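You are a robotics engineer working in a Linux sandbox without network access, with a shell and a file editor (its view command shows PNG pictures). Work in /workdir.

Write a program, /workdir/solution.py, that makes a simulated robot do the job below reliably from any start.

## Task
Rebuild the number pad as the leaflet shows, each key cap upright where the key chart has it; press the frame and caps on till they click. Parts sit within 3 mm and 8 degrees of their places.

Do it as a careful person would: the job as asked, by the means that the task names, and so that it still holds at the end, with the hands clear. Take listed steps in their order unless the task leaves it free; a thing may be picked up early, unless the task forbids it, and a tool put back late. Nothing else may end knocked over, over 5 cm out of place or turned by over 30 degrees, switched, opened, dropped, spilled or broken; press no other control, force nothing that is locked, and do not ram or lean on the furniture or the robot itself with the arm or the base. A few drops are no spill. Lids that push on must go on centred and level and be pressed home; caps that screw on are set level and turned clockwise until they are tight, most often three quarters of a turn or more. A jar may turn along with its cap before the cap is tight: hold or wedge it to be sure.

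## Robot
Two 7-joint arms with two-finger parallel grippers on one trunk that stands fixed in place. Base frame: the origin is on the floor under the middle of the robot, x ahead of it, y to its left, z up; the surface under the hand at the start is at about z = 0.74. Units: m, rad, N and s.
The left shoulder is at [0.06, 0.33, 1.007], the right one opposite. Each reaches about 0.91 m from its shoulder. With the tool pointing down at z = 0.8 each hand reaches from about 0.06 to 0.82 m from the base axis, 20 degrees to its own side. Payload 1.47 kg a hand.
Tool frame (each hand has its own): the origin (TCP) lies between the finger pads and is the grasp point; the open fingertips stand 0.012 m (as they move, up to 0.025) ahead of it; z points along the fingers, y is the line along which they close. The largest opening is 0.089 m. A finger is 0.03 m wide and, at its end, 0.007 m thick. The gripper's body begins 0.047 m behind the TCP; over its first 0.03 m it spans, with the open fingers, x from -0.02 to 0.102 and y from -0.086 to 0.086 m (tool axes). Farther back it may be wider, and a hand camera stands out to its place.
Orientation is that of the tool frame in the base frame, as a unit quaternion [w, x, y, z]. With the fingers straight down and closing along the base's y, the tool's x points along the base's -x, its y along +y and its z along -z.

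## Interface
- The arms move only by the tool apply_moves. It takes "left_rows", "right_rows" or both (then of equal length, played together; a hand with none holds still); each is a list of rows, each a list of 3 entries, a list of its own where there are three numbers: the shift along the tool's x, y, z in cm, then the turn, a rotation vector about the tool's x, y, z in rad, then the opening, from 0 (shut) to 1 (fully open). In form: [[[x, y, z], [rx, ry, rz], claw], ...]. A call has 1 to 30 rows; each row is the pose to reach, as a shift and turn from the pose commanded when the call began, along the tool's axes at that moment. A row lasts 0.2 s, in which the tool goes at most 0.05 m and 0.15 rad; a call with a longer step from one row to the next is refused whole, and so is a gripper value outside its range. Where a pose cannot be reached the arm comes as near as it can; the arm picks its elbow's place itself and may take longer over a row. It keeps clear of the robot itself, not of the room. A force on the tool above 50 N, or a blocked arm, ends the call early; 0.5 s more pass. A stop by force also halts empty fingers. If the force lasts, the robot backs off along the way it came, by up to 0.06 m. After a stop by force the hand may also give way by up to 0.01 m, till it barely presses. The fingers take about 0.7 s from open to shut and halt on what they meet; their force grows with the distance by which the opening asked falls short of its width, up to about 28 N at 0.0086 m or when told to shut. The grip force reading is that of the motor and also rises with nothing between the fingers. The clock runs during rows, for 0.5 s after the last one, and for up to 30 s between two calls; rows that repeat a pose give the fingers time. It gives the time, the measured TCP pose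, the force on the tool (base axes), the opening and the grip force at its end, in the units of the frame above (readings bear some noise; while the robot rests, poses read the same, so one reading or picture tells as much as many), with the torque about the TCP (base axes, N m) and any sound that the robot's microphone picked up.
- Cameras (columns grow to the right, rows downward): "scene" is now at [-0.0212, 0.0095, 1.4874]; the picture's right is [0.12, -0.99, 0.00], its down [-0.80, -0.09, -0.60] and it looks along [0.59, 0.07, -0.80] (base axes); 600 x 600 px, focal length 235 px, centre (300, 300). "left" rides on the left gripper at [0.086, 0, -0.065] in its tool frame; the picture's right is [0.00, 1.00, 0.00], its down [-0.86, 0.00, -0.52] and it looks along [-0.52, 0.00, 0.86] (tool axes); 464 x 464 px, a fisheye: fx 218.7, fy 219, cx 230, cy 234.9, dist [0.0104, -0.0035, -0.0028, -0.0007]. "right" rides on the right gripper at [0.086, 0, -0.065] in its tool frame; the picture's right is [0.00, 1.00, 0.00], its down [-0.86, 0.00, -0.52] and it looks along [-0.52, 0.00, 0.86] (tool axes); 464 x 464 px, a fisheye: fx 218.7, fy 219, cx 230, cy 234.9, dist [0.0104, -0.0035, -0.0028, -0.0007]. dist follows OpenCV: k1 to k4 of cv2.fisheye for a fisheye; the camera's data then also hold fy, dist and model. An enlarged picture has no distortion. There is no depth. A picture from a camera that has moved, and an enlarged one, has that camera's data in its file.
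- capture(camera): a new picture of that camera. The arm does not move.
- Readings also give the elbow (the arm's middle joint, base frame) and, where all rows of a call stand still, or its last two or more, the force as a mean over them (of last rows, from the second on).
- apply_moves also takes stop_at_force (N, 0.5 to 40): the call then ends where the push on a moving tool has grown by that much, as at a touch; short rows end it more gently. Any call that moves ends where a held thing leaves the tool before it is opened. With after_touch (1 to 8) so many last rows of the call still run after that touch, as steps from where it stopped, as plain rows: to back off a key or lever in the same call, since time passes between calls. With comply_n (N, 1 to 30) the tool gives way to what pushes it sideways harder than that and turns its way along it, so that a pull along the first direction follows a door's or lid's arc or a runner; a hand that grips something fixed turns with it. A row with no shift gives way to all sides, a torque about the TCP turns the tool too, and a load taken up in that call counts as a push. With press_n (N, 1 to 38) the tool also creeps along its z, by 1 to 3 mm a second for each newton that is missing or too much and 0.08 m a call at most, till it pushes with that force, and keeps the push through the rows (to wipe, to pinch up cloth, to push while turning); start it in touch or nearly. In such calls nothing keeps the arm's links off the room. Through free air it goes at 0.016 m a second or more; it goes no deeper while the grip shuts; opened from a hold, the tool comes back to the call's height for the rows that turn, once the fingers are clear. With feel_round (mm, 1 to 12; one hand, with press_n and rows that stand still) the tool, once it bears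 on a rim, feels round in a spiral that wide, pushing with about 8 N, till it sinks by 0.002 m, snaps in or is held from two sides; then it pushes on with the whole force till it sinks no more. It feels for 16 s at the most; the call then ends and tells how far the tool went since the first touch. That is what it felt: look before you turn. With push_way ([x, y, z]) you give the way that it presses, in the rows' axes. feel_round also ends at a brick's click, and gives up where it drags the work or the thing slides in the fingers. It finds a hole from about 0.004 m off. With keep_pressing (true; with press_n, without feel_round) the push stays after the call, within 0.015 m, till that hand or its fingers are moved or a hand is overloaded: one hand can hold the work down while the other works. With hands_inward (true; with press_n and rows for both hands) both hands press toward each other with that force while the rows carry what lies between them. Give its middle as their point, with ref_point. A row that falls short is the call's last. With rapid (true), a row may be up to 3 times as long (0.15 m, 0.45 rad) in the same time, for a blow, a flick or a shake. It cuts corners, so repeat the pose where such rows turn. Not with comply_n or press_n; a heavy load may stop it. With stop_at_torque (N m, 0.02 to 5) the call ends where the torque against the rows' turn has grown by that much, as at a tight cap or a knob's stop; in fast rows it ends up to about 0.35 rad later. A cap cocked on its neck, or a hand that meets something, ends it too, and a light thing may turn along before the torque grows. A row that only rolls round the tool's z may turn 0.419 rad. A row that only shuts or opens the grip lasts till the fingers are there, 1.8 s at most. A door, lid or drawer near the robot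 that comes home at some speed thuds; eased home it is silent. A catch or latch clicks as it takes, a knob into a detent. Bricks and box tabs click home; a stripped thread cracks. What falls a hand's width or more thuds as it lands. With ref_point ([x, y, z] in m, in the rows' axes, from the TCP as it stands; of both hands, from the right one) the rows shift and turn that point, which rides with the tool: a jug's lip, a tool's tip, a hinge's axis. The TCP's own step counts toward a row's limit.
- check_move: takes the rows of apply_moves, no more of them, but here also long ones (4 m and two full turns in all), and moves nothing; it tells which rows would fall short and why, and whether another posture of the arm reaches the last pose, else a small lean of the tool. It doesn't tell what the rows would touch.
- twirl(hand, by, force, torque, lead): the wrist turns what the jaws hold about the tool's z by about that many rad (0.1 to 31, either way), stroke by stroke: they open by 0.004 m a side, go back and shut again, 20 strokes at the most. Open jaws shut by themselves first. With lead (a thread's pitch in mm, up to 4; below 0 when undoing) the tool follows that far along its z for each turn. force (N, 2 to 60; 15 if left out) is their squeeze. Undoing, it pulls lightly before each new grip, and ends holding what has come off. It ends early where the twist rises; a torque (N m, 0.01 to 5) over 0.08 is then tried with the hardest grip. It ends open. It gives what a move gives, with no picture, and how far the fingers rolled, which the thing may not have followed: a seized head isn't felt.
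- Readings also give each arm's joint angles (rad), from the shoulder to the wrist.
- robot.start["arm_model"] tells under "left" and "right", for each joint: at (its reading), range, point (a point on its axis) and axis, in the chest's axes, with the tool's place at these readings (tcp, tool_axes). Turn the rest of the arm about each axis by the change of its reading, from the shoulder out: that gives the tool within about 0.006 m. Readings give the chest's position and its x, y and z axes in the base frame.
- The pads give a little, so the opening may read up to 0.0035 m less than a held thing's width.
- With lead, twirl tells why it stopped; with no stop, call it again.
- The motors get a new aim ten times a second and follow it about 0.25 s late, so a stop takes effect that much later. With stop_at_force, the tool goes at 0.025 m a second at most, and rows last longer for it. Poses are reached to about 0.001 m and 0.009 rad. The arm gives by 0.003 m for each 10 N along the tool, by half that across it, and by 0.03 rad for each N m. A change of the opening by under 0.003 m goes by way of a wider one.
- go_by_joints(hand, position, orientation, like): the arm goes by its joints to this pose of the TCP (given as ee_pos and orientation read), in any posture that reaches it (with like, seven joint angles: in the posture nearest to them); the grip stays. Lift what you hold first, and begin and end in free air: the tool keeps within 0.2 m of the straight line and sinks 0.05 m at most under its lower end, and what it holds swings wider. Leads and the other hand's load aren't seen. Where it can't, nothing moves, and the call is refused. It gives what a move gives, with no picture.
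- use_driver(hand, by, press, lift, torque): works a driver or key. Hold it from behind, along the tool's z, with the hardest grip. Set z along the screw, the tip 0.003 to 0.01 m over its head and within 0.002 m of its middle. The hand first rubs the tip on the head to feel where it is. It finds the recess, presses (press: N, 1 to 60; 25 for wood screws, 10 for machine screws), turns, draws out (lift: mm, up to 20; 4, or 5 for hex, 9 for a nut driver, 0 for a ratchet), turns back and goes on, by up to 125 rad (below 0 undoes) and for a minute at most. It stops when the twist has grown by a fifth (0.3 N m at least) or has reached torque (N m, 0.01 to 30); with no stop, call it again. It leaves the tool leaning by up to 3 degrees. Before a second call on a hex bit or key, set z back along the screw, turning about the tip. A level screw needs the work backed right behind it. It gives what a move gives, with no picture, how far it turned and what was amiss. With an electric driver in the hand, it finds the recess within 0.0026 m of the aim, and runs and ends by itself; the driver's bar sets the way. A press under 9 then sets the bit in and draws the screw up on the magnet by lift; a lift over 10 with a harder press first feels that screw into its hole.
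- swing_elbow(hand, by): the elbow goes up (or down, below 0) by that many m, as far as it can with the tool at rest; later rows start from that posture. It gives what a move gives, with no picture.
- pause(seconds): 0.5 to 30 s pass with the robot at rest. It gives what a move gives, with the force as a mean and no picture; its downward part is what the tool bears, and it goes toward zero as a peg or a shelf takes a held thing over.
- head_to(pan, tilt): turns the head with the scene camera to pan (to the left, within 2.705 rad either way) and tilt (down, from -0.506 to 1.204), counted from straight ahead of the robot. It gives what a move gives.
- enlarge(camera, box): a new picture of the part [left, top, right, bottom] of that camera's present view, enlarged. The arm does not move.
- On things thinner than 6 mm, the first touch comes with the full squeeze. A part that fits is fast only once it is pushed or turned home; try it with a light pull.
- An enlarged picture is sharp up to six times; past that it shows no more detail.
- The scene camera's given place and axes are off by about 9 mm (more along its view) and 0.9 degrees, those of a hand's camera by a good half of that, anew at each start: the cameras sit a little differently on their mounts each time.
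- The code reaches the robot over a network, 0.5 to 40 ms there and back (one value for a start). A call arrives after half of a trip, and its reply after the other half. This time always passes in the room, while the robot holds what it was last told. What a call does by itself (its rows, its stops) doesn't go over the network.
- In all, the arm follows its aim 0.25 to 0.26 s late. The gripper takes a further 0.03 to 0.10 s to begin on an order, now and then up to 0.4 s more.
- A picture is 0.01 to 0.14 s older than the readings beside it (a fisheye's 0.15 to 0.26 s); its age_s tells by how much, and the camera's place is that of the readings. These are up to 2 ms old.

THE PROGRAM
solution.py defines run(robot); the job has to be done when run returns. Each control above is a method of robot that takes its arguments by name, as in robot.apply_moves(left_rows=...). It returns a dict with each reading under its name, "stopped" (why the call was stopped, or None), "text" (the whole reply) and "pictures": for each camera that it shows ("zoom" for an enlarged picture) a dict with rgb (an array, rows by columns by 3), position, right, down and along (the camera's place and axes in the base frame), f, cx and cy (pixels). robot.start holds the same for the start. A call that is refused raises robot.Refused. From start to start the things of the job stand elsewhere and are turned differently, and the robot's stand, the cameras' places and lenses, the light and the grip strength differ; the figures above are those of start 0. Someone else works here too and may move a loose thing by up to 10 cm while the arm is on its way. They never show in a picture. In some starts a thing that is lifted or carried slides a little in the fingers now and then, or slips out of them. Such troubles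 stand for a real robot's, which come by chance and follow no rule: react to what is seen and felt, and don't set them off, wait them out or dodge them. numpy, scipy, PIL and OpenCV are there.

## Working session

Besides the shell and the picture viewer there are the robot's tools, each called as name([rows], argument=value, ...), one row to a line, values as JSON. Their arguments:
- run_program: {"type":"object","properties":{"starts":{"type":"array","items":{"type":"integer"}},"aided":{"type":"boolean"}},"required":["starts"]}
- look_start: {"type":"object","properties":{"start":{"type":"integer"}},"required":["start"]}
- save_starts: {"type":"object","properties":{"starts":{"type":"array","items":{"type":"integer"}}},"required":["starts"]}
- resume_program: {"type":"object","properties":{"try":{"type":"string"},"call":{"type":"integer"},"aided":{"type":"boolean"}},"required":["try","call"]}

Start 0 reads:
time: 0.0
left_ee_pos: [0.4415, 0.1389, 1.007]
left_orientation: [0.0, 0.0, 1.0, 0.0]
left_wrist_force: [0.4, -0.5, 0.2]
left_torque: [-0.03, -0.01, -0.01]
left_finger_gap: 0.0884
left_gripper_force: 0.0
left_joint angles: [1.208, -0.218, -0.684, 2.103, -0.147, 1.213, -2.555]
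left_elbow: [0.0834, 0.3638, 1.3044]
right_ee_pos: [0.4331, -0.244, 1.0739]
right_orientation: [0.0, 0.0, 1.0, 0.0]
right_wrist_force: [0.6, 0.1, -0.3]
right_torque: [0.04, -0.03, -0.01]
right_finger_gap: 0.0887
right_gripper_force: 0.0
right_joint angles: [0.517, -0.337, -0.243, 2.063, -0.08, 1.407, -2.84]
right_elbow: [0.0229, -0.3671, 1.3031]
chest position: [0.0001, -0.0001, 1.007]
chest axes: [[1.0, 0.0, 0.0], [0.0, 1.0, 0.0], [0.0, 0.0, 1.0]]
head pan, tilt: [0.117, 0.932]
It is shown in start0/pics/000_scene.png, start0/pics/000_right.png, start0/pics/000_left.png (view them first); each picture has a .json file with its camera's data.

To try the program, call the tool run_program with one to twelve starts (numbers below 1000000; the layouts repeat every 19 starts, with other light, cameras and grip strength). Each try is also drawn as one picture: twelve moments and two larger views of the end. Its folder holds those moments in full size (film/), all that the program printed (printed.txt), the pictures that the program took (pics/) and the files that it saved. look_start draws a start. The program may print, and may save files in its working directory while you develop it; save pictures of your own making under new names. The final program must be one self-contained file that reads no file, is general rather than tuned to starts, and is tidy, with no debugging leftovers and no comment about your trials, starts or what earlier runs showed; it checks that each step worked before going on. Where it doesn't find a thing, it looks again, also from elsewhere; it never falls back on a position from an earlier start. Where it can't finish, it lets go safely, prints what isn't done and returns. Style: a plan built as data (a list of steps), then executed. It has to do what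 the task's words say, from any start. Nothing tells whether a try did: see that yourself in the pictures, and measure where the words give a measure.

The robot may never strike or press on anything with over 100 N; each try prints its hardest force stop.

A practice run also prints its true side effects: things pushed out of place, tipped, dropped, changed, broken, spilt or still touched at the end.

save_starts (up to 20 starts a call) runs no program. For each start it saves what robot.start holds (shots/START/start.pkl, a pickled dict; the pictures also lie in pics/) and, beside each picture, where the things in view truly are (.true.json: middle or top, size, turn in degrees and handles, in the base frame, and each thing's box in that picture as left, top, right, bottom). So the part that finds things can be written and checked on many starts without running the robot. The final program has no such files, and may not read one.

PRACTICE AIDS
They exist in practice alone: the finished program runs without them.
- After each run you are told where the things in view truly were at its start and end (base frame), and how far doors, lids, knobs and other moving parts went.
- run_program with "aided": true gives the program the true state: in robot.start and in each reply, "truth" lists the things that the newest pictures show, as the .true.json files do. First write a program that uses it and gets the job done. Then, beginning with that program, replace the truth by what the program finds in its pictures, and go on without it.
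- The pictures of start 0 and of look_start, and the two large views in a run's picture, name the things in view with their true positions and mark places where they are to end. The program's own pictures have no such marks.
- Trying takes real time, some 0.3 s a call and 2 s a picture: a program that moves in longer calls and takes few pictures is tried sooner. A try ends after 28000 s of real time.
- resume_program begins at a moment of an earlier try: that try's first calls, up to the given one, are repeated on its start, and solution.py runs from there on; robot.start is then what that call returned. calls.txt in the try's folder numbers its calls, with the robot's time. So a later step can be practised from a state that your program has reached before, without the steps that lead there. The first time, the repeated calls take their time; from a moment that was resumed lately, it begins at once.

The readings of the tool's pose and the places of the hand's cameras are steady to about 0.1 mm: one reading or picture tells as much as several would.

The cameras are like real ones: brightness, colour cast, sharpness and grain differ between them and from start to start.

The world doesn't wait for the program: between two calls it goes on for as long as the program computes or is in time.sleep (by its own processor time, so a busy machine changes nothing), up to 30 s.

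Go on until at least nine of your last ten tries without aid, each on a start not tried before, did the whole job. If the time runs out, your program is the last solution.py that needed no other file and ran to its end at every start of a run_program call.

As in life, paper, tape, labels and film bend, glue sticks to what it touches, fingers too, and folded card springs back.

```bash
cd /workdir; ls -laR . | head -50; cat start0/pics/*.json; nproc; free -g; python3 -c "import cv2,scipy,numpy,sys;print(cv2.__version__,scipy.__version__,numpy.__version__,sys.version)"; pip list 2>/dev/null
```

```text
.:
total 16
drwxr-xr-x  4 agent agent 4096 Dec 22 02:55 .
drwxr-xr-x 22 root  root  4096 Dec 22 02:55 ..
drwxr-xr-x  2 agent agent 4096 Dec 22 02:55 pics
drwxr-xr-x  3 agent agent 4096 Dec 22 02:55 start0

./pics:
total 8
drwxr-xr-x 2 agent agent 4096 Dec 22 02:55 .
drwxr-xr-x 4 agent agent 4096 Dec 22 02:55 ..

./start0:
total 12
drwxr-xr-x 3 agent agent 4096 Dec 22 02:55 .
drwxr-xr-x 4 agent agent 4096 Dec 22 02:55 ..
drwxr-xr-x 2 agent agent 4096 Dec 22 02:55 pics

./start0/pics:
total 968
drwxr-xr-x 2 agent agent   4096 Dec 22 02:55 .
drwxr-xr-x 3 agent agent   4096 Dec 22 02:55 ..
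-rw-r--r-- 1 agent agent    272 Jan  1  1970 000_left.json
-rw-r--r-- 1 agent agent 284659 Jan  1  1970 000_left.png
-rw-r--r-- 1 agent agent    271 Jan  1  1970 000_right.json
-rw-r--r-- 1 agent agent 273285 Jan  1  1970 000_right.png
-rw-r--r-- 1 agent agent    196 Jan  1  1970 000_scene.json
-rw-r--r-- 1 agent agent 408777 Jan  1  1970 000_scene.png
{"position": [0.3553, 0.1398, 1.0724], "right": [0.0006, 1.0, 0.0001], "down": [0.8566, -0.0006, 0.516], "along": [0.516, -0.0003, -0.8566], "f": 218.7, "cx": 230.0, "cy": 234.9, "fy": 219.0, "dist": [0.0104, -0.0035, -0.0028, -0.0007], "model": "fisheye", "age_s": 0.204}{"position": [0.3465, -0.2442, 1.1374], "right": [0.0, 1.0, 0.0003], "down": [0.8565, -0.0002, 0.5162], "along": [0.5162, 0.0001, -0.8565], "f": 218.7, "cx": 230.0, "cy": 234.9, "fy": 219.0, "dist": [0.0104, -0.0035, -0.0028, -0.0007], "model": "fisheye", "age_s": 0.222}{"position": [-0.0212, 0.0095, 1.4874], "right": [0.1174, -0.9931, 0.0], "down": [-0.7973, -0.0943, -0.5961], "along": [0.592, 0.07, -0.8029], "f": 235.1, "cx": 300.0, "cy": 300.0, "age_s": 0.039}2
               total        used        free      shared  buff/cache   available
Mem:               3           0           3           0           0           3
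Swap:              0           0           0
4.12.0 1.16.1 2.3.5 3.13.15 (main, Aug  5 2026, 12:25:43) [GCC 15.3.0]
```

View /workdir/start0/pics/000_scene.png

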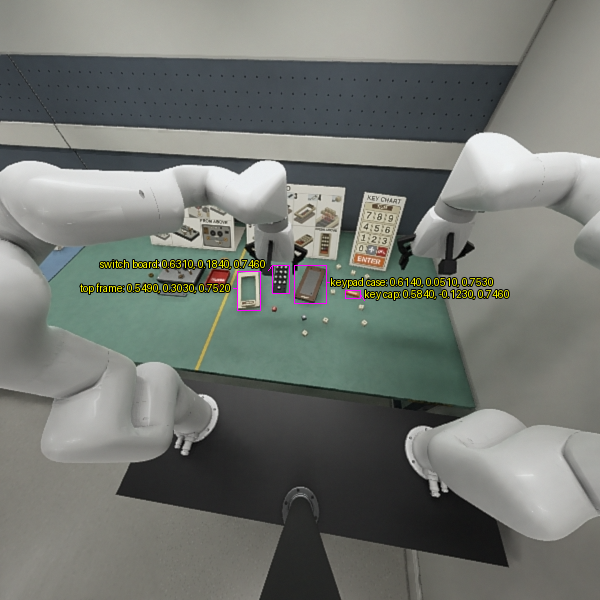

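View /workdir/start0/pics/000_left.png

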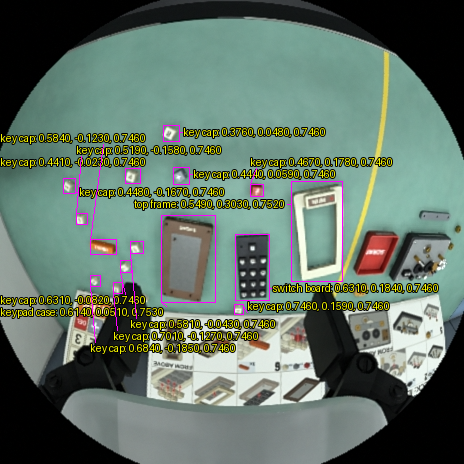

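View /workdir/start0/pics/000_right.png

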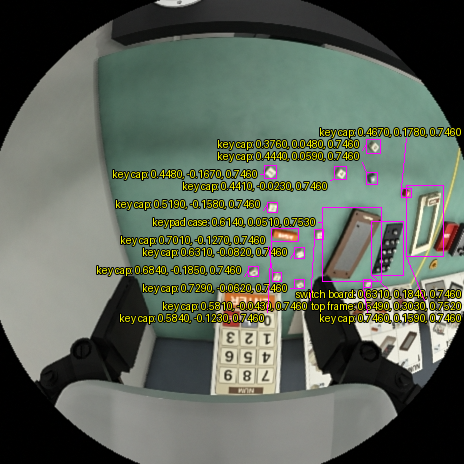

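save_starts(starts=[0,1,2,3,4,5,6,7,8,9,10,11,12,13,14,15,16,17,18])

```text
shots/0: start.pkl, pics/000_scene.true.json, pics/000_right.true.json, pics/000_left.true.json
shots/1: start.pkl, pics/000_scene.true.json, pics/000_right.true.json, pics/000_left.true.json
shots/2: start.pkl, pics/000_scene.true.json, pics/000_right.true.json, pics/000_left.true.json
shots/3: start.pkl, pics/000_scene.true.json, pics/000_right.true.json, pics/000_left.true.json
shots/4: start.pkl, pics/000_scene.true.json, pics/000_right.true.json, pics/000_left.true.json
shots/5: start.pkl, pics/000_scene.true.json, pics/000_right.true.json, pics/000_left.true.json
shots/6: start.pkl, pics/000_scene.true.json, pics/000_right.true.json, pics/000_left.true.json
shots/7: start.pkl, pics/000_scene.true.json, pics/000_right.true.json, pics/000_left.true.json
shots/8: start.pkl, pics/000_scene.true.json, pics/000_right.true.json, pics/000_left.true.json
shots/9: start.pkl, pics/000_scene.true.json, pics/000_right.true.json, pics/000_left.true.json
shots/10: start.pkl, pics/000_scene.true.json, pics/000_right.true.json, pics/000_left.true.json
shots/11: start.pkl, pics/000_scene.true.json, pics/000_right.true.json, pics/000_left.true.json
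shots/12: start.pkl, pics/000_scene.true.json, pics/000_right.true.json, pics/000_left.true.json
shots/13: start.pkl, pics/000_scene.true.json, pics/000_right.true.json, pics/000_left.true.json
shots/14: start.pkl, pics/000_scene.true.json, pics/000_right.true.json, pics/000_left.true.json
shots/15: start.pkl, pics/000_scene.true.json, pics/000_right.true.json, pics/000_left.true.json
shots/16: start.pkl, pics/000_scene.true.json, pics/000_right.true.json, pics/000_left.true.json
shots/17: start.pkl, pics/000_scene.true.json, pics/000_right.true.json, pics/000_left.true.json
shots/18: start.pkl, pics/000_scene.true.json, pics/000_right.true.json, pics/000_left.true.json
```

```bash
cd /workdir; ls -R shots/0; cat shots/0/pics/000_left.true.json; echo; python3 -c "
import pickle
d=pickle.load(open('shots/0/start.pkl','rb'))
for k,v in d.items():
    if k=='pictures':
        for c,p in v.items(): print(c,{a:(b if a!='rgb' else b.shape) for a,b in p.items()})
    else: print(k,':',v)
"
```

```text
shots/0:
pics
start.pkl

shots/0/pics:
000_left.json
000_left.png
000_left.true.json
000_right.json
000_right.png
000_right.true.json
000_scene.json
000_scene.png
000_scene.true.json
{"time_s": 0.0, "things": [{"name": "keypad case", "centre": [0.614, 0.051, 0.753], "size": [0.086, 0.188, 0.026], "yaw": -101.0, "tilt": 0, "foot_top_z": [0.74, 0.766], "box": [161, 215, 215, 302]}, {"name": "switch board", "centre": [0.631, 0.184, 0.746], "size": [0.059, 0.16, 0.011], "yaw": -85.0, "tilt": 0, "foot_top_z": [0.74, 0.751], "box": [235, 234, 269, 300]}, {"name": "top frame", "centre": [0.549, 0.303, 0.752], "size": [0.086, 0.188, 0.025], "yaw": 105.0, "tilt": 0, "foot_top_z": [0.74, 0.765], "box": [291, 181, 342, 281]}, {"name": "key cap", "centre": [0.631, -0.082, 0.746], "size": [0.018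, 0.018, 0.013], "yaw": -151.0, "tilt": 0, "foot_top_z": [0.74, 0.753], "box": [120, 260, 131, 272]}, {"name": "key cap", "centre": [0.376, 0.048, 0.746], "size": [0.018, 0.018, 0.013], "yaw": -123.0, "tilt": 0, "foot_top_z": [0.74, 0.753], "box": [163, 125, 179, 141]}, {"name": "key cap", "centre": [0.729, -0.062, 0.746], "size": [0.018, 0.018, 0.013], "yaw": 35.0, "tilt": 0, "foot_top_z": [0.74, 0.753]}, {"name": "key cap", "centre": [0.441, -0.023, 0.746], "size": [0.018, 0.018, 0.013], "yaw": 64.0, "tilt": 0, "foot_top_z": [0.74, 0.753], "box": [125, 168, 140, 183]}, {"name": "key cap", "centre": [0.581, -0.043, 0.746], "size": [0.018, 0.018, 0.013], "yaw": -78.0, "tilt": 0, "foot_top_z": [0.74, 0.753], "box": [130, 241, 143, 253]}, {"name": "key cap", "centre": [0.746, 0.159, 0.746], "size": [0.018, 0.018, 0.013], "yaw": 175.0, "tilt": 0, "foot_top_z": [0.74, 0.753], "box": [234, 304, 243, 314]}, {"name": "key cap", "centre": [0.448, -0.167, 0.746], "size": [0.018, 0.018, 0.013], "yaw": 141.0, "tilt": 0, "foot_top_z": [0.74, 0.753], "box": [63, 178, 75, 193]}, {"name": "key cap", "centre": [0.701, -0.127, 0.746], "size": [0.018, 0.018, 0.013], "yaw": -107.0, "tilt": 0, "foot_top_z": [0.74, 0.753], "box": [113, 282, 122, 293]}, {"name": "key cap", "centre": [0.519, -0.158, 0.746], "size": [0.018, 0.018, 0.013], "yaw": 81.0, "tilt": 0, "foot_top_z": [0.74, 0.753], "box": [76, 213, 87, 224]}, {"name": "key cap", "centre": [0.684, -0.185, 0.746], "size": [0.018, 0.018, 0.013], "yaw": 37.0, "tilt": 0, "foot_top_z": [0.74, 0.753], "box": [90, 275, 100, 286]}, {"name": "key cap", "centre": [0.444, 0.059, 0.746], "size": [0.018, 0.018, 0.013], "yaw": -155.0, "tilt": 0, "foot_top_z": [0.74, 0.753], "box": [173, 167, 189, 184]}, {"name": "key cap", "centre": [0.467, 0.178, 0.746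], "size": [0.018, 0.018, 0.013], "yaw": -4.0, "tilt": 0, "foot_top_z": [0.74, 0.753], "box": [250, 184, 263, 196]}, {"name": "key cap", "centre": [0.584, -0.123, 0.746], "size": [0.057, 0.018, 0.013], "yaw": 78.0, "tilt": 0, "foot_top_z": [0.74, 0.753], "box": [90, 239, 116, 254]}]}
stopped : None
text : time: 0.0
left_ee_pos: [0.4415, 0.1389, 1.007]
left_orientation: [0.0, 0.0, 1.0, 0.0]
left_wrist_force: [0.4, -0.5, 0.2]
left_torque: [-0.03, -0.01, -0.01]
left_finger_gap: 0.0884
left_gripper_force: 0.0
left_joint angles: [1.208, -0.218, -0.684, 2.103, -0.147, 1.213, -2.555]
left_elbow: [0.0834, 0.3638, 1.3044]
right_ee_pos: [0.4331, -0.244, 1.0739]
right_orientation: [0.0, 0.0, 1.0, 0.0]
right_wrist_force: [0.6, 0.1, -0.3]
right_torque: [0.04, -0.03, -0.01]
right_finger_gap: 0.0887
right_gripper_force: 0.0
right_joint angles: [0.517, -0.337, -0.243, 2.063, -0.08, 1.407, -2.84]
right_elbow: [0.0229, -0.3671, 1.3031]
chest position: [0.0001, -0.0001, 1.007]
chest axes: [[1.0, 0.0, 0.0], [0.0, 1.0, 0.0], [0.0, 0.0, 1.0]]
head pan, tilt: [0.117, 0.932]
time : 0.0
left_ee_pos : [0.4415, 0.1389, 1.007]
left_orientation : [0.0, 0.0, 1.0, 0.0]
left_wrist_force : [0.4, -0.5, 0.2]
left_torque : [-0.03, -0.01, -0.01]
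left_finger_gap : 0.0884
left_gripper_force : 0.0
left_joint angles : [1.208, -0.218, -0.684, 2.103, -0.147, 1.213, -2.555]
left_elbow : [0.0834, 0.3638, 1.3044]
right_ee_pos : [0.4331, -0.244, 1.0739]
right_orientation : [0.0, 0.0, 1.0, 0.0]
right_wrist_force : [0.6, 0.1, -0.3]
right_torque : [0.04, -0.03, -0.01]
right_finger_gap : 0.0887
right_gripper_force : 0.0
right_joint angles : [0.517, -0.337, -0.243, 2.063, -0.08, 1.407, -2.84]
right_elbow : [0.0229, -0.3671, 1.3031]
chest position : [0.0001, -0.0001, 1.007]
chest axes : [[1.0, 0.0, 0.0], [0.0, 1.0, 0.0], [0.0, 0.0, 1.0]]
head pan, tilt : [0.117, 0.932]
scene {'position': array([-0.0212,  0.0095,  1.4874]), 'right': array([ 0.1174, -0.9931,  0.    ]), 'down': array([-0.7973, -0.0943, -0.5961]), 'along': array([ 0.592 ,  0.07  , -0.8029]), 'f': 235.1, 'cx': 300.0, 'cy': 300.0, 'age_s': 0.039, 'rgb': (600, 600, 3)}
right {'position': array([ 0.3465, -0.2442,  1.1374]), 'right': array([0.e+00, 1.e+00, 3.e-04]), 'down': array([ 8.565e-01, -2.000e-04,  5.162e-01]), 'along': array([ 5.162e-01,  1.000e-04, -8.565e-01]), 'f': 218.7, 'cx': 230.0, 'cy': 234.9, 'fy': 219.0, 'dist': array([ 0.0104, -0.0035, -0.0028, -0.0007]), 'model': 'fisheye', 'age_s': 0.222, 'rgb': (464, 464, 3)}
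left {'position': array([0.3553, 0.1398, 1.0724]), 'right': array([6.e-04, 1.e+00, 1.e-04]), 'down': array([ 8.566e-01, -6.000e-04,  5.160e-01]), 'along': array([ 5.160e-01, -3.000e-04, -8.566e-01]), 'f': 218.7, 'cx': 230.0, 'cy': 234.9, 'fy': 219.0, 'dist': array([ 0.0104, -0.0035, -0.0028, -0.0007]), 'model': 'fisheye', 'age_s': 0.204, 'rgb': (464, 464, 3)}
arm_model : {'left': {'at': [1.20847, -0.21904, -0.68469, 2.10295, -0.14713, 1.21283, -2.55429], 'range': [[-3.05433, 3.05433], [-2.02458, 2.05949], [-3.05433, 3.05433], [-0.05236, 3.15905], [-3.05433, 3.05433], [-1.65806, 3.10669], [-3.05433, 3.05433]], 'point': [[0.06, 0.33, 0.0], [0.06, 0.33, 0.0], [0.0374, 0.3895, 0.286], [0.0825, 0.3642, 0.2948], [0.3782, 0.1809, 0.2467], [0.3782, 0.1809, 0.2467], [0.4415, 0.1388, 0.1497]], 'axis': [[0.0, 0.0, -1.0], [0.9351, 0.3545, 0.0], [0.077, -0.2032, -0.9761], [0.5055, 0.8518, -0.1374], [-0.7796, 0.5192, 0.3503], [0.5542, 0.8324, -0.0002], [-0.0001, 0.0002, 1.0]], 'slides': [False, False, False, False, False, False, False], 'tcp': [0.4415, 0.1388, -0.0001], 'tool_axes': [[-1.0, 0.0002, -0.0001], [0.0002, 1.0, -0.0002], [0.0001, -0.0002, -1.0]]}, 'right': {'at': [0.51749, -0.3365, -0.2419, 2.06263, -0.08011, 1.40674, -2.83983], 'range': [[-3.05433, 3.05433], [-2.02458, 2.05949], [-3.05433, 3.05433], [-0.05236, 3.15905], [-3.05433, 3.05433], [-1.65806, 3.10669], [-3.05433, 3.05433]], 'point': [[0.06, -0.33, 0.0], [0.06, -0.33, 0.0], [-0.0241, -0.3778, 0.2766], [0.024, -0.365, 0.2934], [0.3605, -0.2667, 0.3137], [0.3605, -0.2667, 0.3137], [0.4331, -0.2441, 0.2167]], 'axis': [[0.0, 0.0, 1.0], [-0.4947, 0.8691, 0.0], [-0.2869, -0.1633, 0.9439], [-0.2838, 0.9556, 0.0791], [0.942, 0.2932, -0.1632], [-0.2972, 0.9548, 0.0], [0.0001, 0.0001, -1.0]], 'slides': [False, False, False,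 False, False, False, False], 'tcp': [0.4331, -0.2441, 0.0669], 'tool_axes': [[-1.0, 0.0, -0.0001], [0.0, 1.0, 0.0001], [0.0001, 0.0001, -1.0]]}}
```

```bash
cd /workdir; cat > lib0.py <<'E'
import json,pickle,numpy as np,cv2
def truth(s):
    seen={}
    for c in ('scene','left','right'):
        for t in json.load(open(f'shots/{s}/pics/000_{c}.true.json'))['things']:
            seen[(t['name'],tuple(t['centre']))]=t
    return list(seen.values())
E
python3 -c "
from lib0 import *
for s in range(19):
    d=pickle.load(open(f'shots/{s}/start.pkl','rb'))
    T=truth(s)
    print(s,d['left_ee_pos'],d['right_ee_pos'],d['chest position'],d['head pan, tilt'])
    for t in T:
        if t['name']!='key cap' or t['size'][0]>0.02 or t['size'][1]>0.02 or t['tilt']: print('   ',t['name'],t['centre'],t['size'],t['yaw'],t['tilt'],t['foot_top_z'])
    c=np.array([t['centre'] for t in T if t['name']=='key cap'])
    D=np.linalg.norm(c[:,None,:2]-c[None,:,:2],axis=2)+np.eye(len(c))
    print('    caps',len(c),c.min(0),c.max(0),D.min().round(3))
ims=[pickle.load(open(f'shots/{s}/start.pkl','rb'))['pictures']['scene']['rgb'][130:430,80:520] for s in range(19)]
ims.append(ims[0]*0)
cv2.imwrite('/tmp/m.png',np.vstack([np.hstack(ims[i:i+4]) for i in range(0,20,4)])[...,::-1])
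"
```

```text
0 [0.4415, 0.1389, 1.007] [0.4331, -0.244, 1.0739] [0.0001, -0.0001, 1.007] [0.117, 0.932]
    keypad case [0.614, 0.051, 0.753] [0.086, 0.188, 0.026] -101.0 0 [0.74, 0.766]
    switch board [0.631, 0.184, 0.746] [0.059, 0.16, 0.011] -85.0 0 [0.74, 0.751]
    top frame [0.549, 0.303, 0.752] [0.086, 0.188, 0.025] 105.0 0 [0.74, 0.765]
    key cap [0.584, -0.123, 0.746] [0.057, 0.018, 0.013] 78.0 0 [0.74, 0.753]
    caps 13 [ 0.376 -0.185  0.746] [0.746 0.178 0.746] 0.06
1 [0.4529, 0.0953, 1.0528] [0.4673, -0.2742, 1.0273] [0.0001, 0.0, 1.007] [0.101, 0.948]
    keypad case [0.475, -0.213, 0.753] [0.086, 0.188, 0.026] 104.0 0 [0.74, 0.766]
    switch board [0.532, 0.151, 0.746] [0.059, 0.16, 0.011] -58.0 0 [0.74, 0.751]
    top frame [0.684, 0.314, 0.752] [0.086, 0.188, 0.025] -111.0 0 [0.74, 0.765]
    key cap [0.644, 0.032, 0.746] [0.057, 0.018, 0.013] 74.0 0 [0.74, 0.753]
    caps 13 [ 0.516 -0.274  0.746] [0.83  0.191 0.746] 0.045
2 [0.3868, 0.0613, 1.0526] [0.4512, -0.4128, 1.0397] [0.0001, -0.0001, 1.0069] [-0.168, 0.744]
    keypad case [0.653, -0.051, 0.753] [0.086, 0.188, 0.026] -106.0 0 [0.74, 0.766]
    switch board [0.566, 0.069, 0.746] [0.059, 0.16, 0.011] -86.0 0 [0.74, 0.751]
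    top frame [0.65, 0.175, 0.752] [0.086, 0.188, 0.025] -93.0 0 [0.74, 0.765]
    key cap [0.374, -0.282, 0.746] [0.057, 0.018, 0.013] -84.0 0 [0.74, 0.753]
    caps 13 [ 0.374 -0.355  0.746] [ 0.676 -0.075  0.746] 0.052
3 [0.4368, 0.1536, 0.9983] [0.4709, -0.1767, 0.991] [0.0001, -0.0002, 1.007] [0.086, 0.726]
    keypad case [0.597, 0.053, 0.753] [0.086, 0.188, 0.026] -94.0 0 [0.74, 0.766]
    switch board [0.697, 0.174, 0.746] [0.059, 0.16, 0.011] -92.0 0 [0.74, 0.751]
    top frame [0.725, 0.322, 0.752] [0.086, 0.188, 0.025] -87.0 0 [0.74, 0.765]
    key cap [0.815, 0.152, 0.746] [0.057, 0.018, 0.013] 106.0 0 [0.74, 0.753]
    caps 13 [ 0.532 -0.228  0.746] [0.824 0.19  0.746] 0.054Traceback (most recent call last):
  File "<string>", line 6, in <module>
    print(s,d['left_ee_pos'],d['right_ee_pos'],d['chest position'],d['head pan, tilt'])
                                                                   ~^^^^^^^^^^^^^^^^^^
KeyError: 'head pan, tilt'
```

View /tmp/m.png

```text
The path /tmp/m.png does not exist. Please provide a valid path.
```

```bash
cd /workdir; python3 -c "
from lib0 import *
for s in range(4,19):
    d=pickle.load(open(f'shots/{s}/start.pkl','rb'))
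    T=truth(s)
    print(s,d['left_ee_pos'],d['right_ee_pos'],d['chest position'],d.get('head pan, tilt'), d['left_orientation'], d['right_orientation'])
    for t in T:
        if t['name']!='key cap' or t['size'][0]>0.02 or t['size'][1]>0.02 or t['tilt']: print('   ',t['name'],t['centre'],t['size'],t['yaw'],t['tilt'],t['foot_top_z'])
    c=np.array([t['centre'] for t in T if t['name']=='key cap'])
    D=np.linalg.norm(c[:,None,:2]-c[None,:,:2],axis=2)+np.eye(len(c))
    print('    caps',len(c),c.min(0),c.max(0),D.min().round(3))
ims=[pickle.load(open(f'shots/{s}/start.pkl','rb'))['pictures']['scene']['rgb'][130:430,80:520] for s in range(19)]
ims.append(ims[0]*0)
cv2.imwrite('/tmp/m.png',np.vstack([np.hstack(ims[i:i+4]) for i in range(0,20,4)])[...,::-1])
print(pickle.load(open(f'shots/4/start.pkl','rb'))['text'])
"
```

```text
4 [0.3562, 0.1627, 1.0889] [0.5047, -0.2956, 0.9929] [0.0001, -0.0, 1.0069] None [0.0, 0.0, 1.0, 0.0] [0.0, 0.0, 1.0, 0.0]
    keypad case [0.596, -0.01, 0.753] [0.086, 0.188, 0.026] -90.0 0 [0.74, 0.766]
    switch board [0.613, 0.088, 0.746] [0.059, 0.16, 0.011] -91.0 0 [0.74, 0.751]
    top frame [0.521, 0.234, 0.752] [0.086, 0.188, 0.025] -96.0 0 [0.74, 0.765]
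    key cap [0.669, -0.115, 0.746] [0.057, 0.018, 0.013] -100.0 0 [0.74, 0.753]
    caps 13 [ 0.45  -0.287  0.746] [0.738 0.208 0.746] 0.047
5 [0.4104, 0.2139, 1.0199] [0.4768, -0.2636, 1.0098] [0.0001, -0.0, 1.0071] None [0.0, 0.0, 1.0, 0.0] [0.0, 0.0, 1.0, 0.0]
    keypad case [0.6, 0.05, 0.753] [0.086, 0.188, 0.026] -84.0 0 [0.74, 0.766]
    switch board [0.596, 0.165, 0.746] [0.059, 0.16, 0.011] -87.0 0 [0.74, 0.751]
    top frame [0.526, 0.303, 0.752] [0.086, 0.188, 0.025] 112.0 0 [0.74, 0.765]
    key cap [0.687, 0.273, 0.746] [0.057, 0.018, 0.013] -149.0 0 [0.74, 0.753]
    caps 13 [ 0.388 -0.228  0.746] [0.711 0.273 0.746] 0.048
6 [0.3747, 0.1141, 1.0667] [0.392, -0.2462, 1.0861] [0.0, 0.0001, 1.007] [0.07, 0.845] [0.0, 0.0, 1.0, 0.0] [0.0, 0.0, 1.0, 0.0]
    keypad case [0.657, 0.01, 0.753] [0.086, 0.188, 0.026] -98.0 0 [0.74, 0.766]
    switch board [0.67, 0.12, 0.746] [0.059, 0.16, 0.011] -84.0 0 [0.74, 0.751]
    top frame [0.641, 0.239, 0.752] [0.086, 0.188, 0.025] -87.0 0 [0.74, 0.765]
    key cap [0.493, -0.293, 0.746] [0.057, 0.018, 0.013] 4.0 0 [0.74, 0.753]
    caps 13 [ 0.42  -0.293  0.746] [0.76  0.104 0.746] 0.04
7 [0.4609, 0.0406, 0.9984] [0.4024, -0.2936, 1.0475] [-0.0001, 0.0, 1.0069] None [0.0, 0.0, 1.0, 0.0] [0.0, 0.0, 1.0, 0.0]
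    keypad case [0.594, -0.023, 0.753] [0.086, 0.188, 0.026] -91.0 0 [0.74, 0.766]
    switch board [0.527, 0.131, 0.746] [0.059, 0.16, 0.011] -85.0 0 [0.74, 0.751]
    top frame [0.608, 0.267, 0.752] [0.086, 0.188, 0.025] 65.0 0 [0.74, 0.765]
    key cap [0.632, -0.206, 0.746] [0.057, 0.018, 0.013] -167.0 0 [0.74, 0.753]
    caps 13 [ 0.341 -0.312  0.746] [0.74  0.072 0.746] 0.043
8 [0.4311, 0.1681, 1.0676] [0.425, -0.1828, 1.0179] [-0.0, -0.0, 1.0071] [0.052, 0.929] [0.0, 0.0, 1.0, 0.0] [0.0, 0.0, 1.0, 0.0]
    keypad case [0.596, 0.04, 0.753] [0.086, 0.188, 0.026] -90.0 0 [0.74, 0.766]
    switch board [0.61, 0.159, 0.746] [0.059, 0.16, 0.011] -87.0 0 [0.74, 0.751]
    top frame [0.605, 0.343, 0.752] [0.086, 0.188, 0.025] 87.0 0 [0.74, 0.765]
    key cap [0.464, -0.204, 0.746] [0.057, 0.018, 0.013] -155.0 0 [0.74, 0.753]
    caps 13 [ 0.413 -0.204  0.746] [0.736 0.162 0.746] 0.043
9 [0.4478, 0.1165, 1.0369] [0.4109, -0.2129, 1.0449] [-0.0002, -0.0, 1.007] [-0.01, 0.946] [0.0, 0.0, 1.0, 0.0] [0.0, 0.0, 1.0, 0.0]
    keypad case [0.43, -0.013, 0.753] [0.086, 0.188, 0.026] -94.0 0 [0.74, 0.766]
    switch board [0.601, 0.112, 0.746] [0.059, 0.16, 0.011] -93.0 0 [0.74, 0.751]
    top frame [0.581, 0.254, 0.752] [0.086, 0.188, 0.025] 69.0 0 [0.74, 0.765]
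    key cap [0.473, -0.153, 0.746] [0.057, 0.018, 0.013] 166.0 0 [0.74, 0.753]
    caps 13 [ 0.398 -0.352  0.746] [0.711 0.075 0.746] 0.039
10 [0.4451, 0.127, 0.9867] [0.3801, -0.2638, 1.0748] [-0.0001, -0.0002, 1.0069] [0.042, 0.913] [0.0, 0.0, 1.0, 0.0] [0.0, 0.0, 1.0, 0.0]
    keypad case [0.438, 0.081, 0.753] [0.086, 0.188, 0.026] -28.0 0 [0.74, 0.766]
    switch board [0.627, 0.189, 0.746] [0.059, 0.16, 0.011] -79.0 0 [0.74, 0.751]
    top frame [0.649, 0.315, 0.752] [0.086, 0.188, 0.025] 98.0 0 [0.74, 0.765]
    key cap [0.752, -0.227, 0.746] [0.057, 0.018, 0.013] 44.0 0 [0.74, 0.753]
    caps 13 [ 0.401 -0.227  0.746] [0.752 0.07  0.746] 0.043
11 [0.4535, 0.0912, 1.0229] [0.4585, -0.2473, 1.0115] [0.0001, 0.0001, 1.0069] None [0.0, 0.0, 1.0, 0.0] [0.0, 0.0, 1.0, 0.0]
    keypad case [0.568, 0.045, 0.753] [0.086, 0.188, 0.026] 86.0 0 [0.74, 0.766]
    switch board [0.578, 0.187, 0.746] [0.059, 0.16, 0.011] -86.0 0 [0.74, 0.751]
    top frame [0.579, 0.302, 0.752] [0.086, 0.188, 0.025] -82.0 0 [0.74, 0.765]
    key cap [0.54, -0.184, 0.746] [0.057, 0.018, 0.013] -38.0 0 [0.74, 0.753]
    caps 13 [ 0.363 -0.243  0.746] [0.729 0.126 0.746] 0.044
12 [0.4424, 0.1352, 1.0355] [0.4748, -0.2225, 0.9836] [0.0001, 0.0, 1.0071] [0.162, 0.911] [0.0, 0.0, 1.0, 0.0] [0.0, 0.0, 1.0, 0.0]
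    keypad case [0.701, 0.027, 0.753] [0.086, 0.188, 0.026] -88.0 0 [0.74, 0.766]
    switch board [0.698, 0.164, 0.746] [0.059, 0.16, 0.011] -94.0 0 [0.74, 0.751]
    top frame [0.67, 0.307, 0.752] [0.086, 0.188, 0.025] 97.0 0 [0.74, 0.765]
    key cap [0.61, -0.23, 0.746] [0.057, 0.018, 0.013] 90.0 0 [0.74, 0.753]
    caps 13 [ 0.437 -0.3    0.746] [0.802 0.211 0.746] 0.055
13 [0.4438, 0.1313, 1.0212] [0.4345, -0.2437, 1.0129] [-0.0001, 0.0, 1.0071] [0.054, 0.935] [0.0, 0.0, 1.0, 0.0] [0.0, 0.0, 1.0, 0.0]
    keypad case [0.625, 0.056, 0.753] [0.086, 0.188, 0.026] -91.0 0 [0.74, 0.766]
    switch board [0.614, 0.166, 0.746] [0.059, 0.16, 0.011] -88.0 0 [0.74, 0.751]
    top frame [0.516, 0.28, 0.752] [0.086, 0.188, 0.025] -82.0 0 [0.74, 0.765]
    key cap [0.575, -0.032, 0.746] [0.057, 0.018, 0.013] 53.0 0 [0.74, 0.753]
    caps 13 [ 0.381 -0.256  0.746] [0.69  0.123 0.746] 0.046
14 [0.4397, 0.1443, 1.0106] [0.4032, -0.2268, 1.0702] [-0.0001, 0.0001, 1.007] [0.07, 0.941] [0.0, 0.0, 1.0, 0.0] [0.0, 0.0, 1.0, 0.0]
    keypad case [0.407, 0.065, 0.753] [0.086, 0.188, 0.026] 160.0 0 [0.74, 0.766]
    switch board [0.607, 0.176, 0.746] [0.059, 0.16, 0.011] -77.0 0 [0.74, 0.751]
    top frame [0.545, 0.323, 0.752] [0.086, 0.188, 0.025] -99.0 0 [0.74, 0.765]
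    key cap [0.627, -0.292, 0.746] [0.057, 0.018, 0.013] 72.0 0 [0.74, 0.753]
    caps 13 [ 0.403 -0.292  0.746] [0.726 0.075 0.746] 0.05
15 [0.4473, 0.1193, 1.0375] [0.4449, -0.3182, 1.0759] [-0.0, 0.0001, 1.0069] [0.148, 0.949] [0.0, 0.0, 1.0, 0.0] [0.0, 0.0, 1.0, 0.0]
    keypad case [0.602, -0.026, 0.753] [0.086, 0.188, 0.026] 88.0 0 [0.74, 0.766]
    switch board [0.597, 0.111, 0.746] [0.059, 0.16, 0.011] -89.0 0 [0.74, 0.751]
    top frame [0.547, 0.289, 0.752] [0.086, 0.188, 0.025] -55.0 0 [0.74, 0.765]
    key cap [0.639, -0.148, 0.746] [0.057, 0.018, 0.013] -106.0 0 [0.74, 0.753]
    caps 13 [ 0.364 -0.242  0.746] [0.705 0.248 0.746] 0.048
16 [0.3811, 0.0909, 1.0845] [0.3711, -0.2758, 1.0706] [-0.0, -0.0, 1.0071] [0.093, 0.92] [0.0, 0.0, 1.0, 0.0] [0.0, -0.001, 1.0, 0.0]
    keypad case [0.583, 0.052, 0.753] [0.086, 0.188, 0.026] -98.0 0 [0.74, 0.766]
    switch board [0.612, 0.194, 0.746] [0.059, 0.16, 0.011] -84.0 0 [0.74, 0.751]
    top frame [0.439, 0.317, 0.752] [0.086, 0.188, 0.025] 77.0 0 [0.74, 0.765]
    key cap [0.651, -0.304, 0.746] [0.057, 0.018, 0.013] -78.0 0 [0.74, 0.753]
    caps 13 [ 0.389 -0.304  0.746] [0.729 0.035 0.746] 0.042
17 [0.3834, 0.0795, 1.0584] [0.4797, -0.2971, 1.0271] [-0.0001, 0.0, 1.0071] [-0.021, 0.82] [0.0, 0.0, 1.0, 0.0] [0.0, 0.0, 1.0, 0.0]
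    keypad case [0.687, 0.015, 0.753] [0.086, 0.188, 0.026] -88.0 0 [0.74, 0.766]
    switch board [0.693, 0.113, 0.746] [0.059, 0.16, 0.011] -88.0 0 [0.74, 0.751]
    top frame [0.706, 0.223, 0.752] [0.086, 0.188, 0.025] -92.0 0 [0.74, 0.765]
    key cap [0.66, -0.182, 0.746] [0.057, 0.018, 0.013] 127.0 0 [0.74, 0.753]
    caps 13 [ 0.538 -0.289  0.746] [0.823 0.034 0.746] 0.039
18 [0.4387, 0.1476, 1.0443] [0.4187, -0.197, 1.0807] [-0.0001, -0.0001, 1.0071] [0.101, 0.951] [0.0, 0.0, 1.0, 0.0] [0.0, 0.0, 1.0, 0.0]
    keypad case [0.425, 0.132, 0.753] [0.086, 0.188, 0.026] -163.0 0 [0.74, 0.766]
    switch board [0.611, 0.122, 0.746] [0.059, 0.16, 0.011] -99.0 0 [0.74, 0.751]
    top frame [0.483, 0.32, 0.752] [0.086, 0.188, 0.025] 81.0 0 [0.74, 0.765]
    key cap [0.605, -0.161, 0.746] [0.057, 0.018, 0.013] 88.0 0 [0.74, 0.753]
    caps 13 [ 0.458 -0.263  0.746] [0.743 0.232 0.746] 0.045
time: 0.0
left_ee_pos: [0.3562, 0.1627, 1.0889]
left_orientation: [0.0, 0.0, 1.0, 0.0]
left_wrist_force: [0.0, -0.7, -0.5]
left_torque: [0.02, 0.03, -0.05]
left_finger_gap: 0.0888
left_gripper_force: 0.0
left_joint angles: [1.038, -0.513, -0.389, 2.129, -0.188, 1.494, -2.431]
left_elbow: [0.025, 0.4282, 1.2866]
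right_ee_pos: [0.5047, -0.2956, 0.9929]
right_orientation: [0.0, 0.0, 1.0, 0.0]
right_wrist_force: [-0.2, -0.1, -0.1]
right_torque: [-0.01, 0.01, 0.01]
right_finger_gap: 0.0888
right_gripper_force: 0.1
right_joint angles: [1.44, -0.337, -1.23, 2.059, -0.339, 1.218, -2.793]
right_elbow: [0.1003, -0.4169, 1.29]
chest position: [0.0001, -0.0, 1.0069]
chest axes: [[1.0, 0.0004, 0.0], [-0.0004, 1.0, 0.0], [0.0, 0.0, 1.0]]
```

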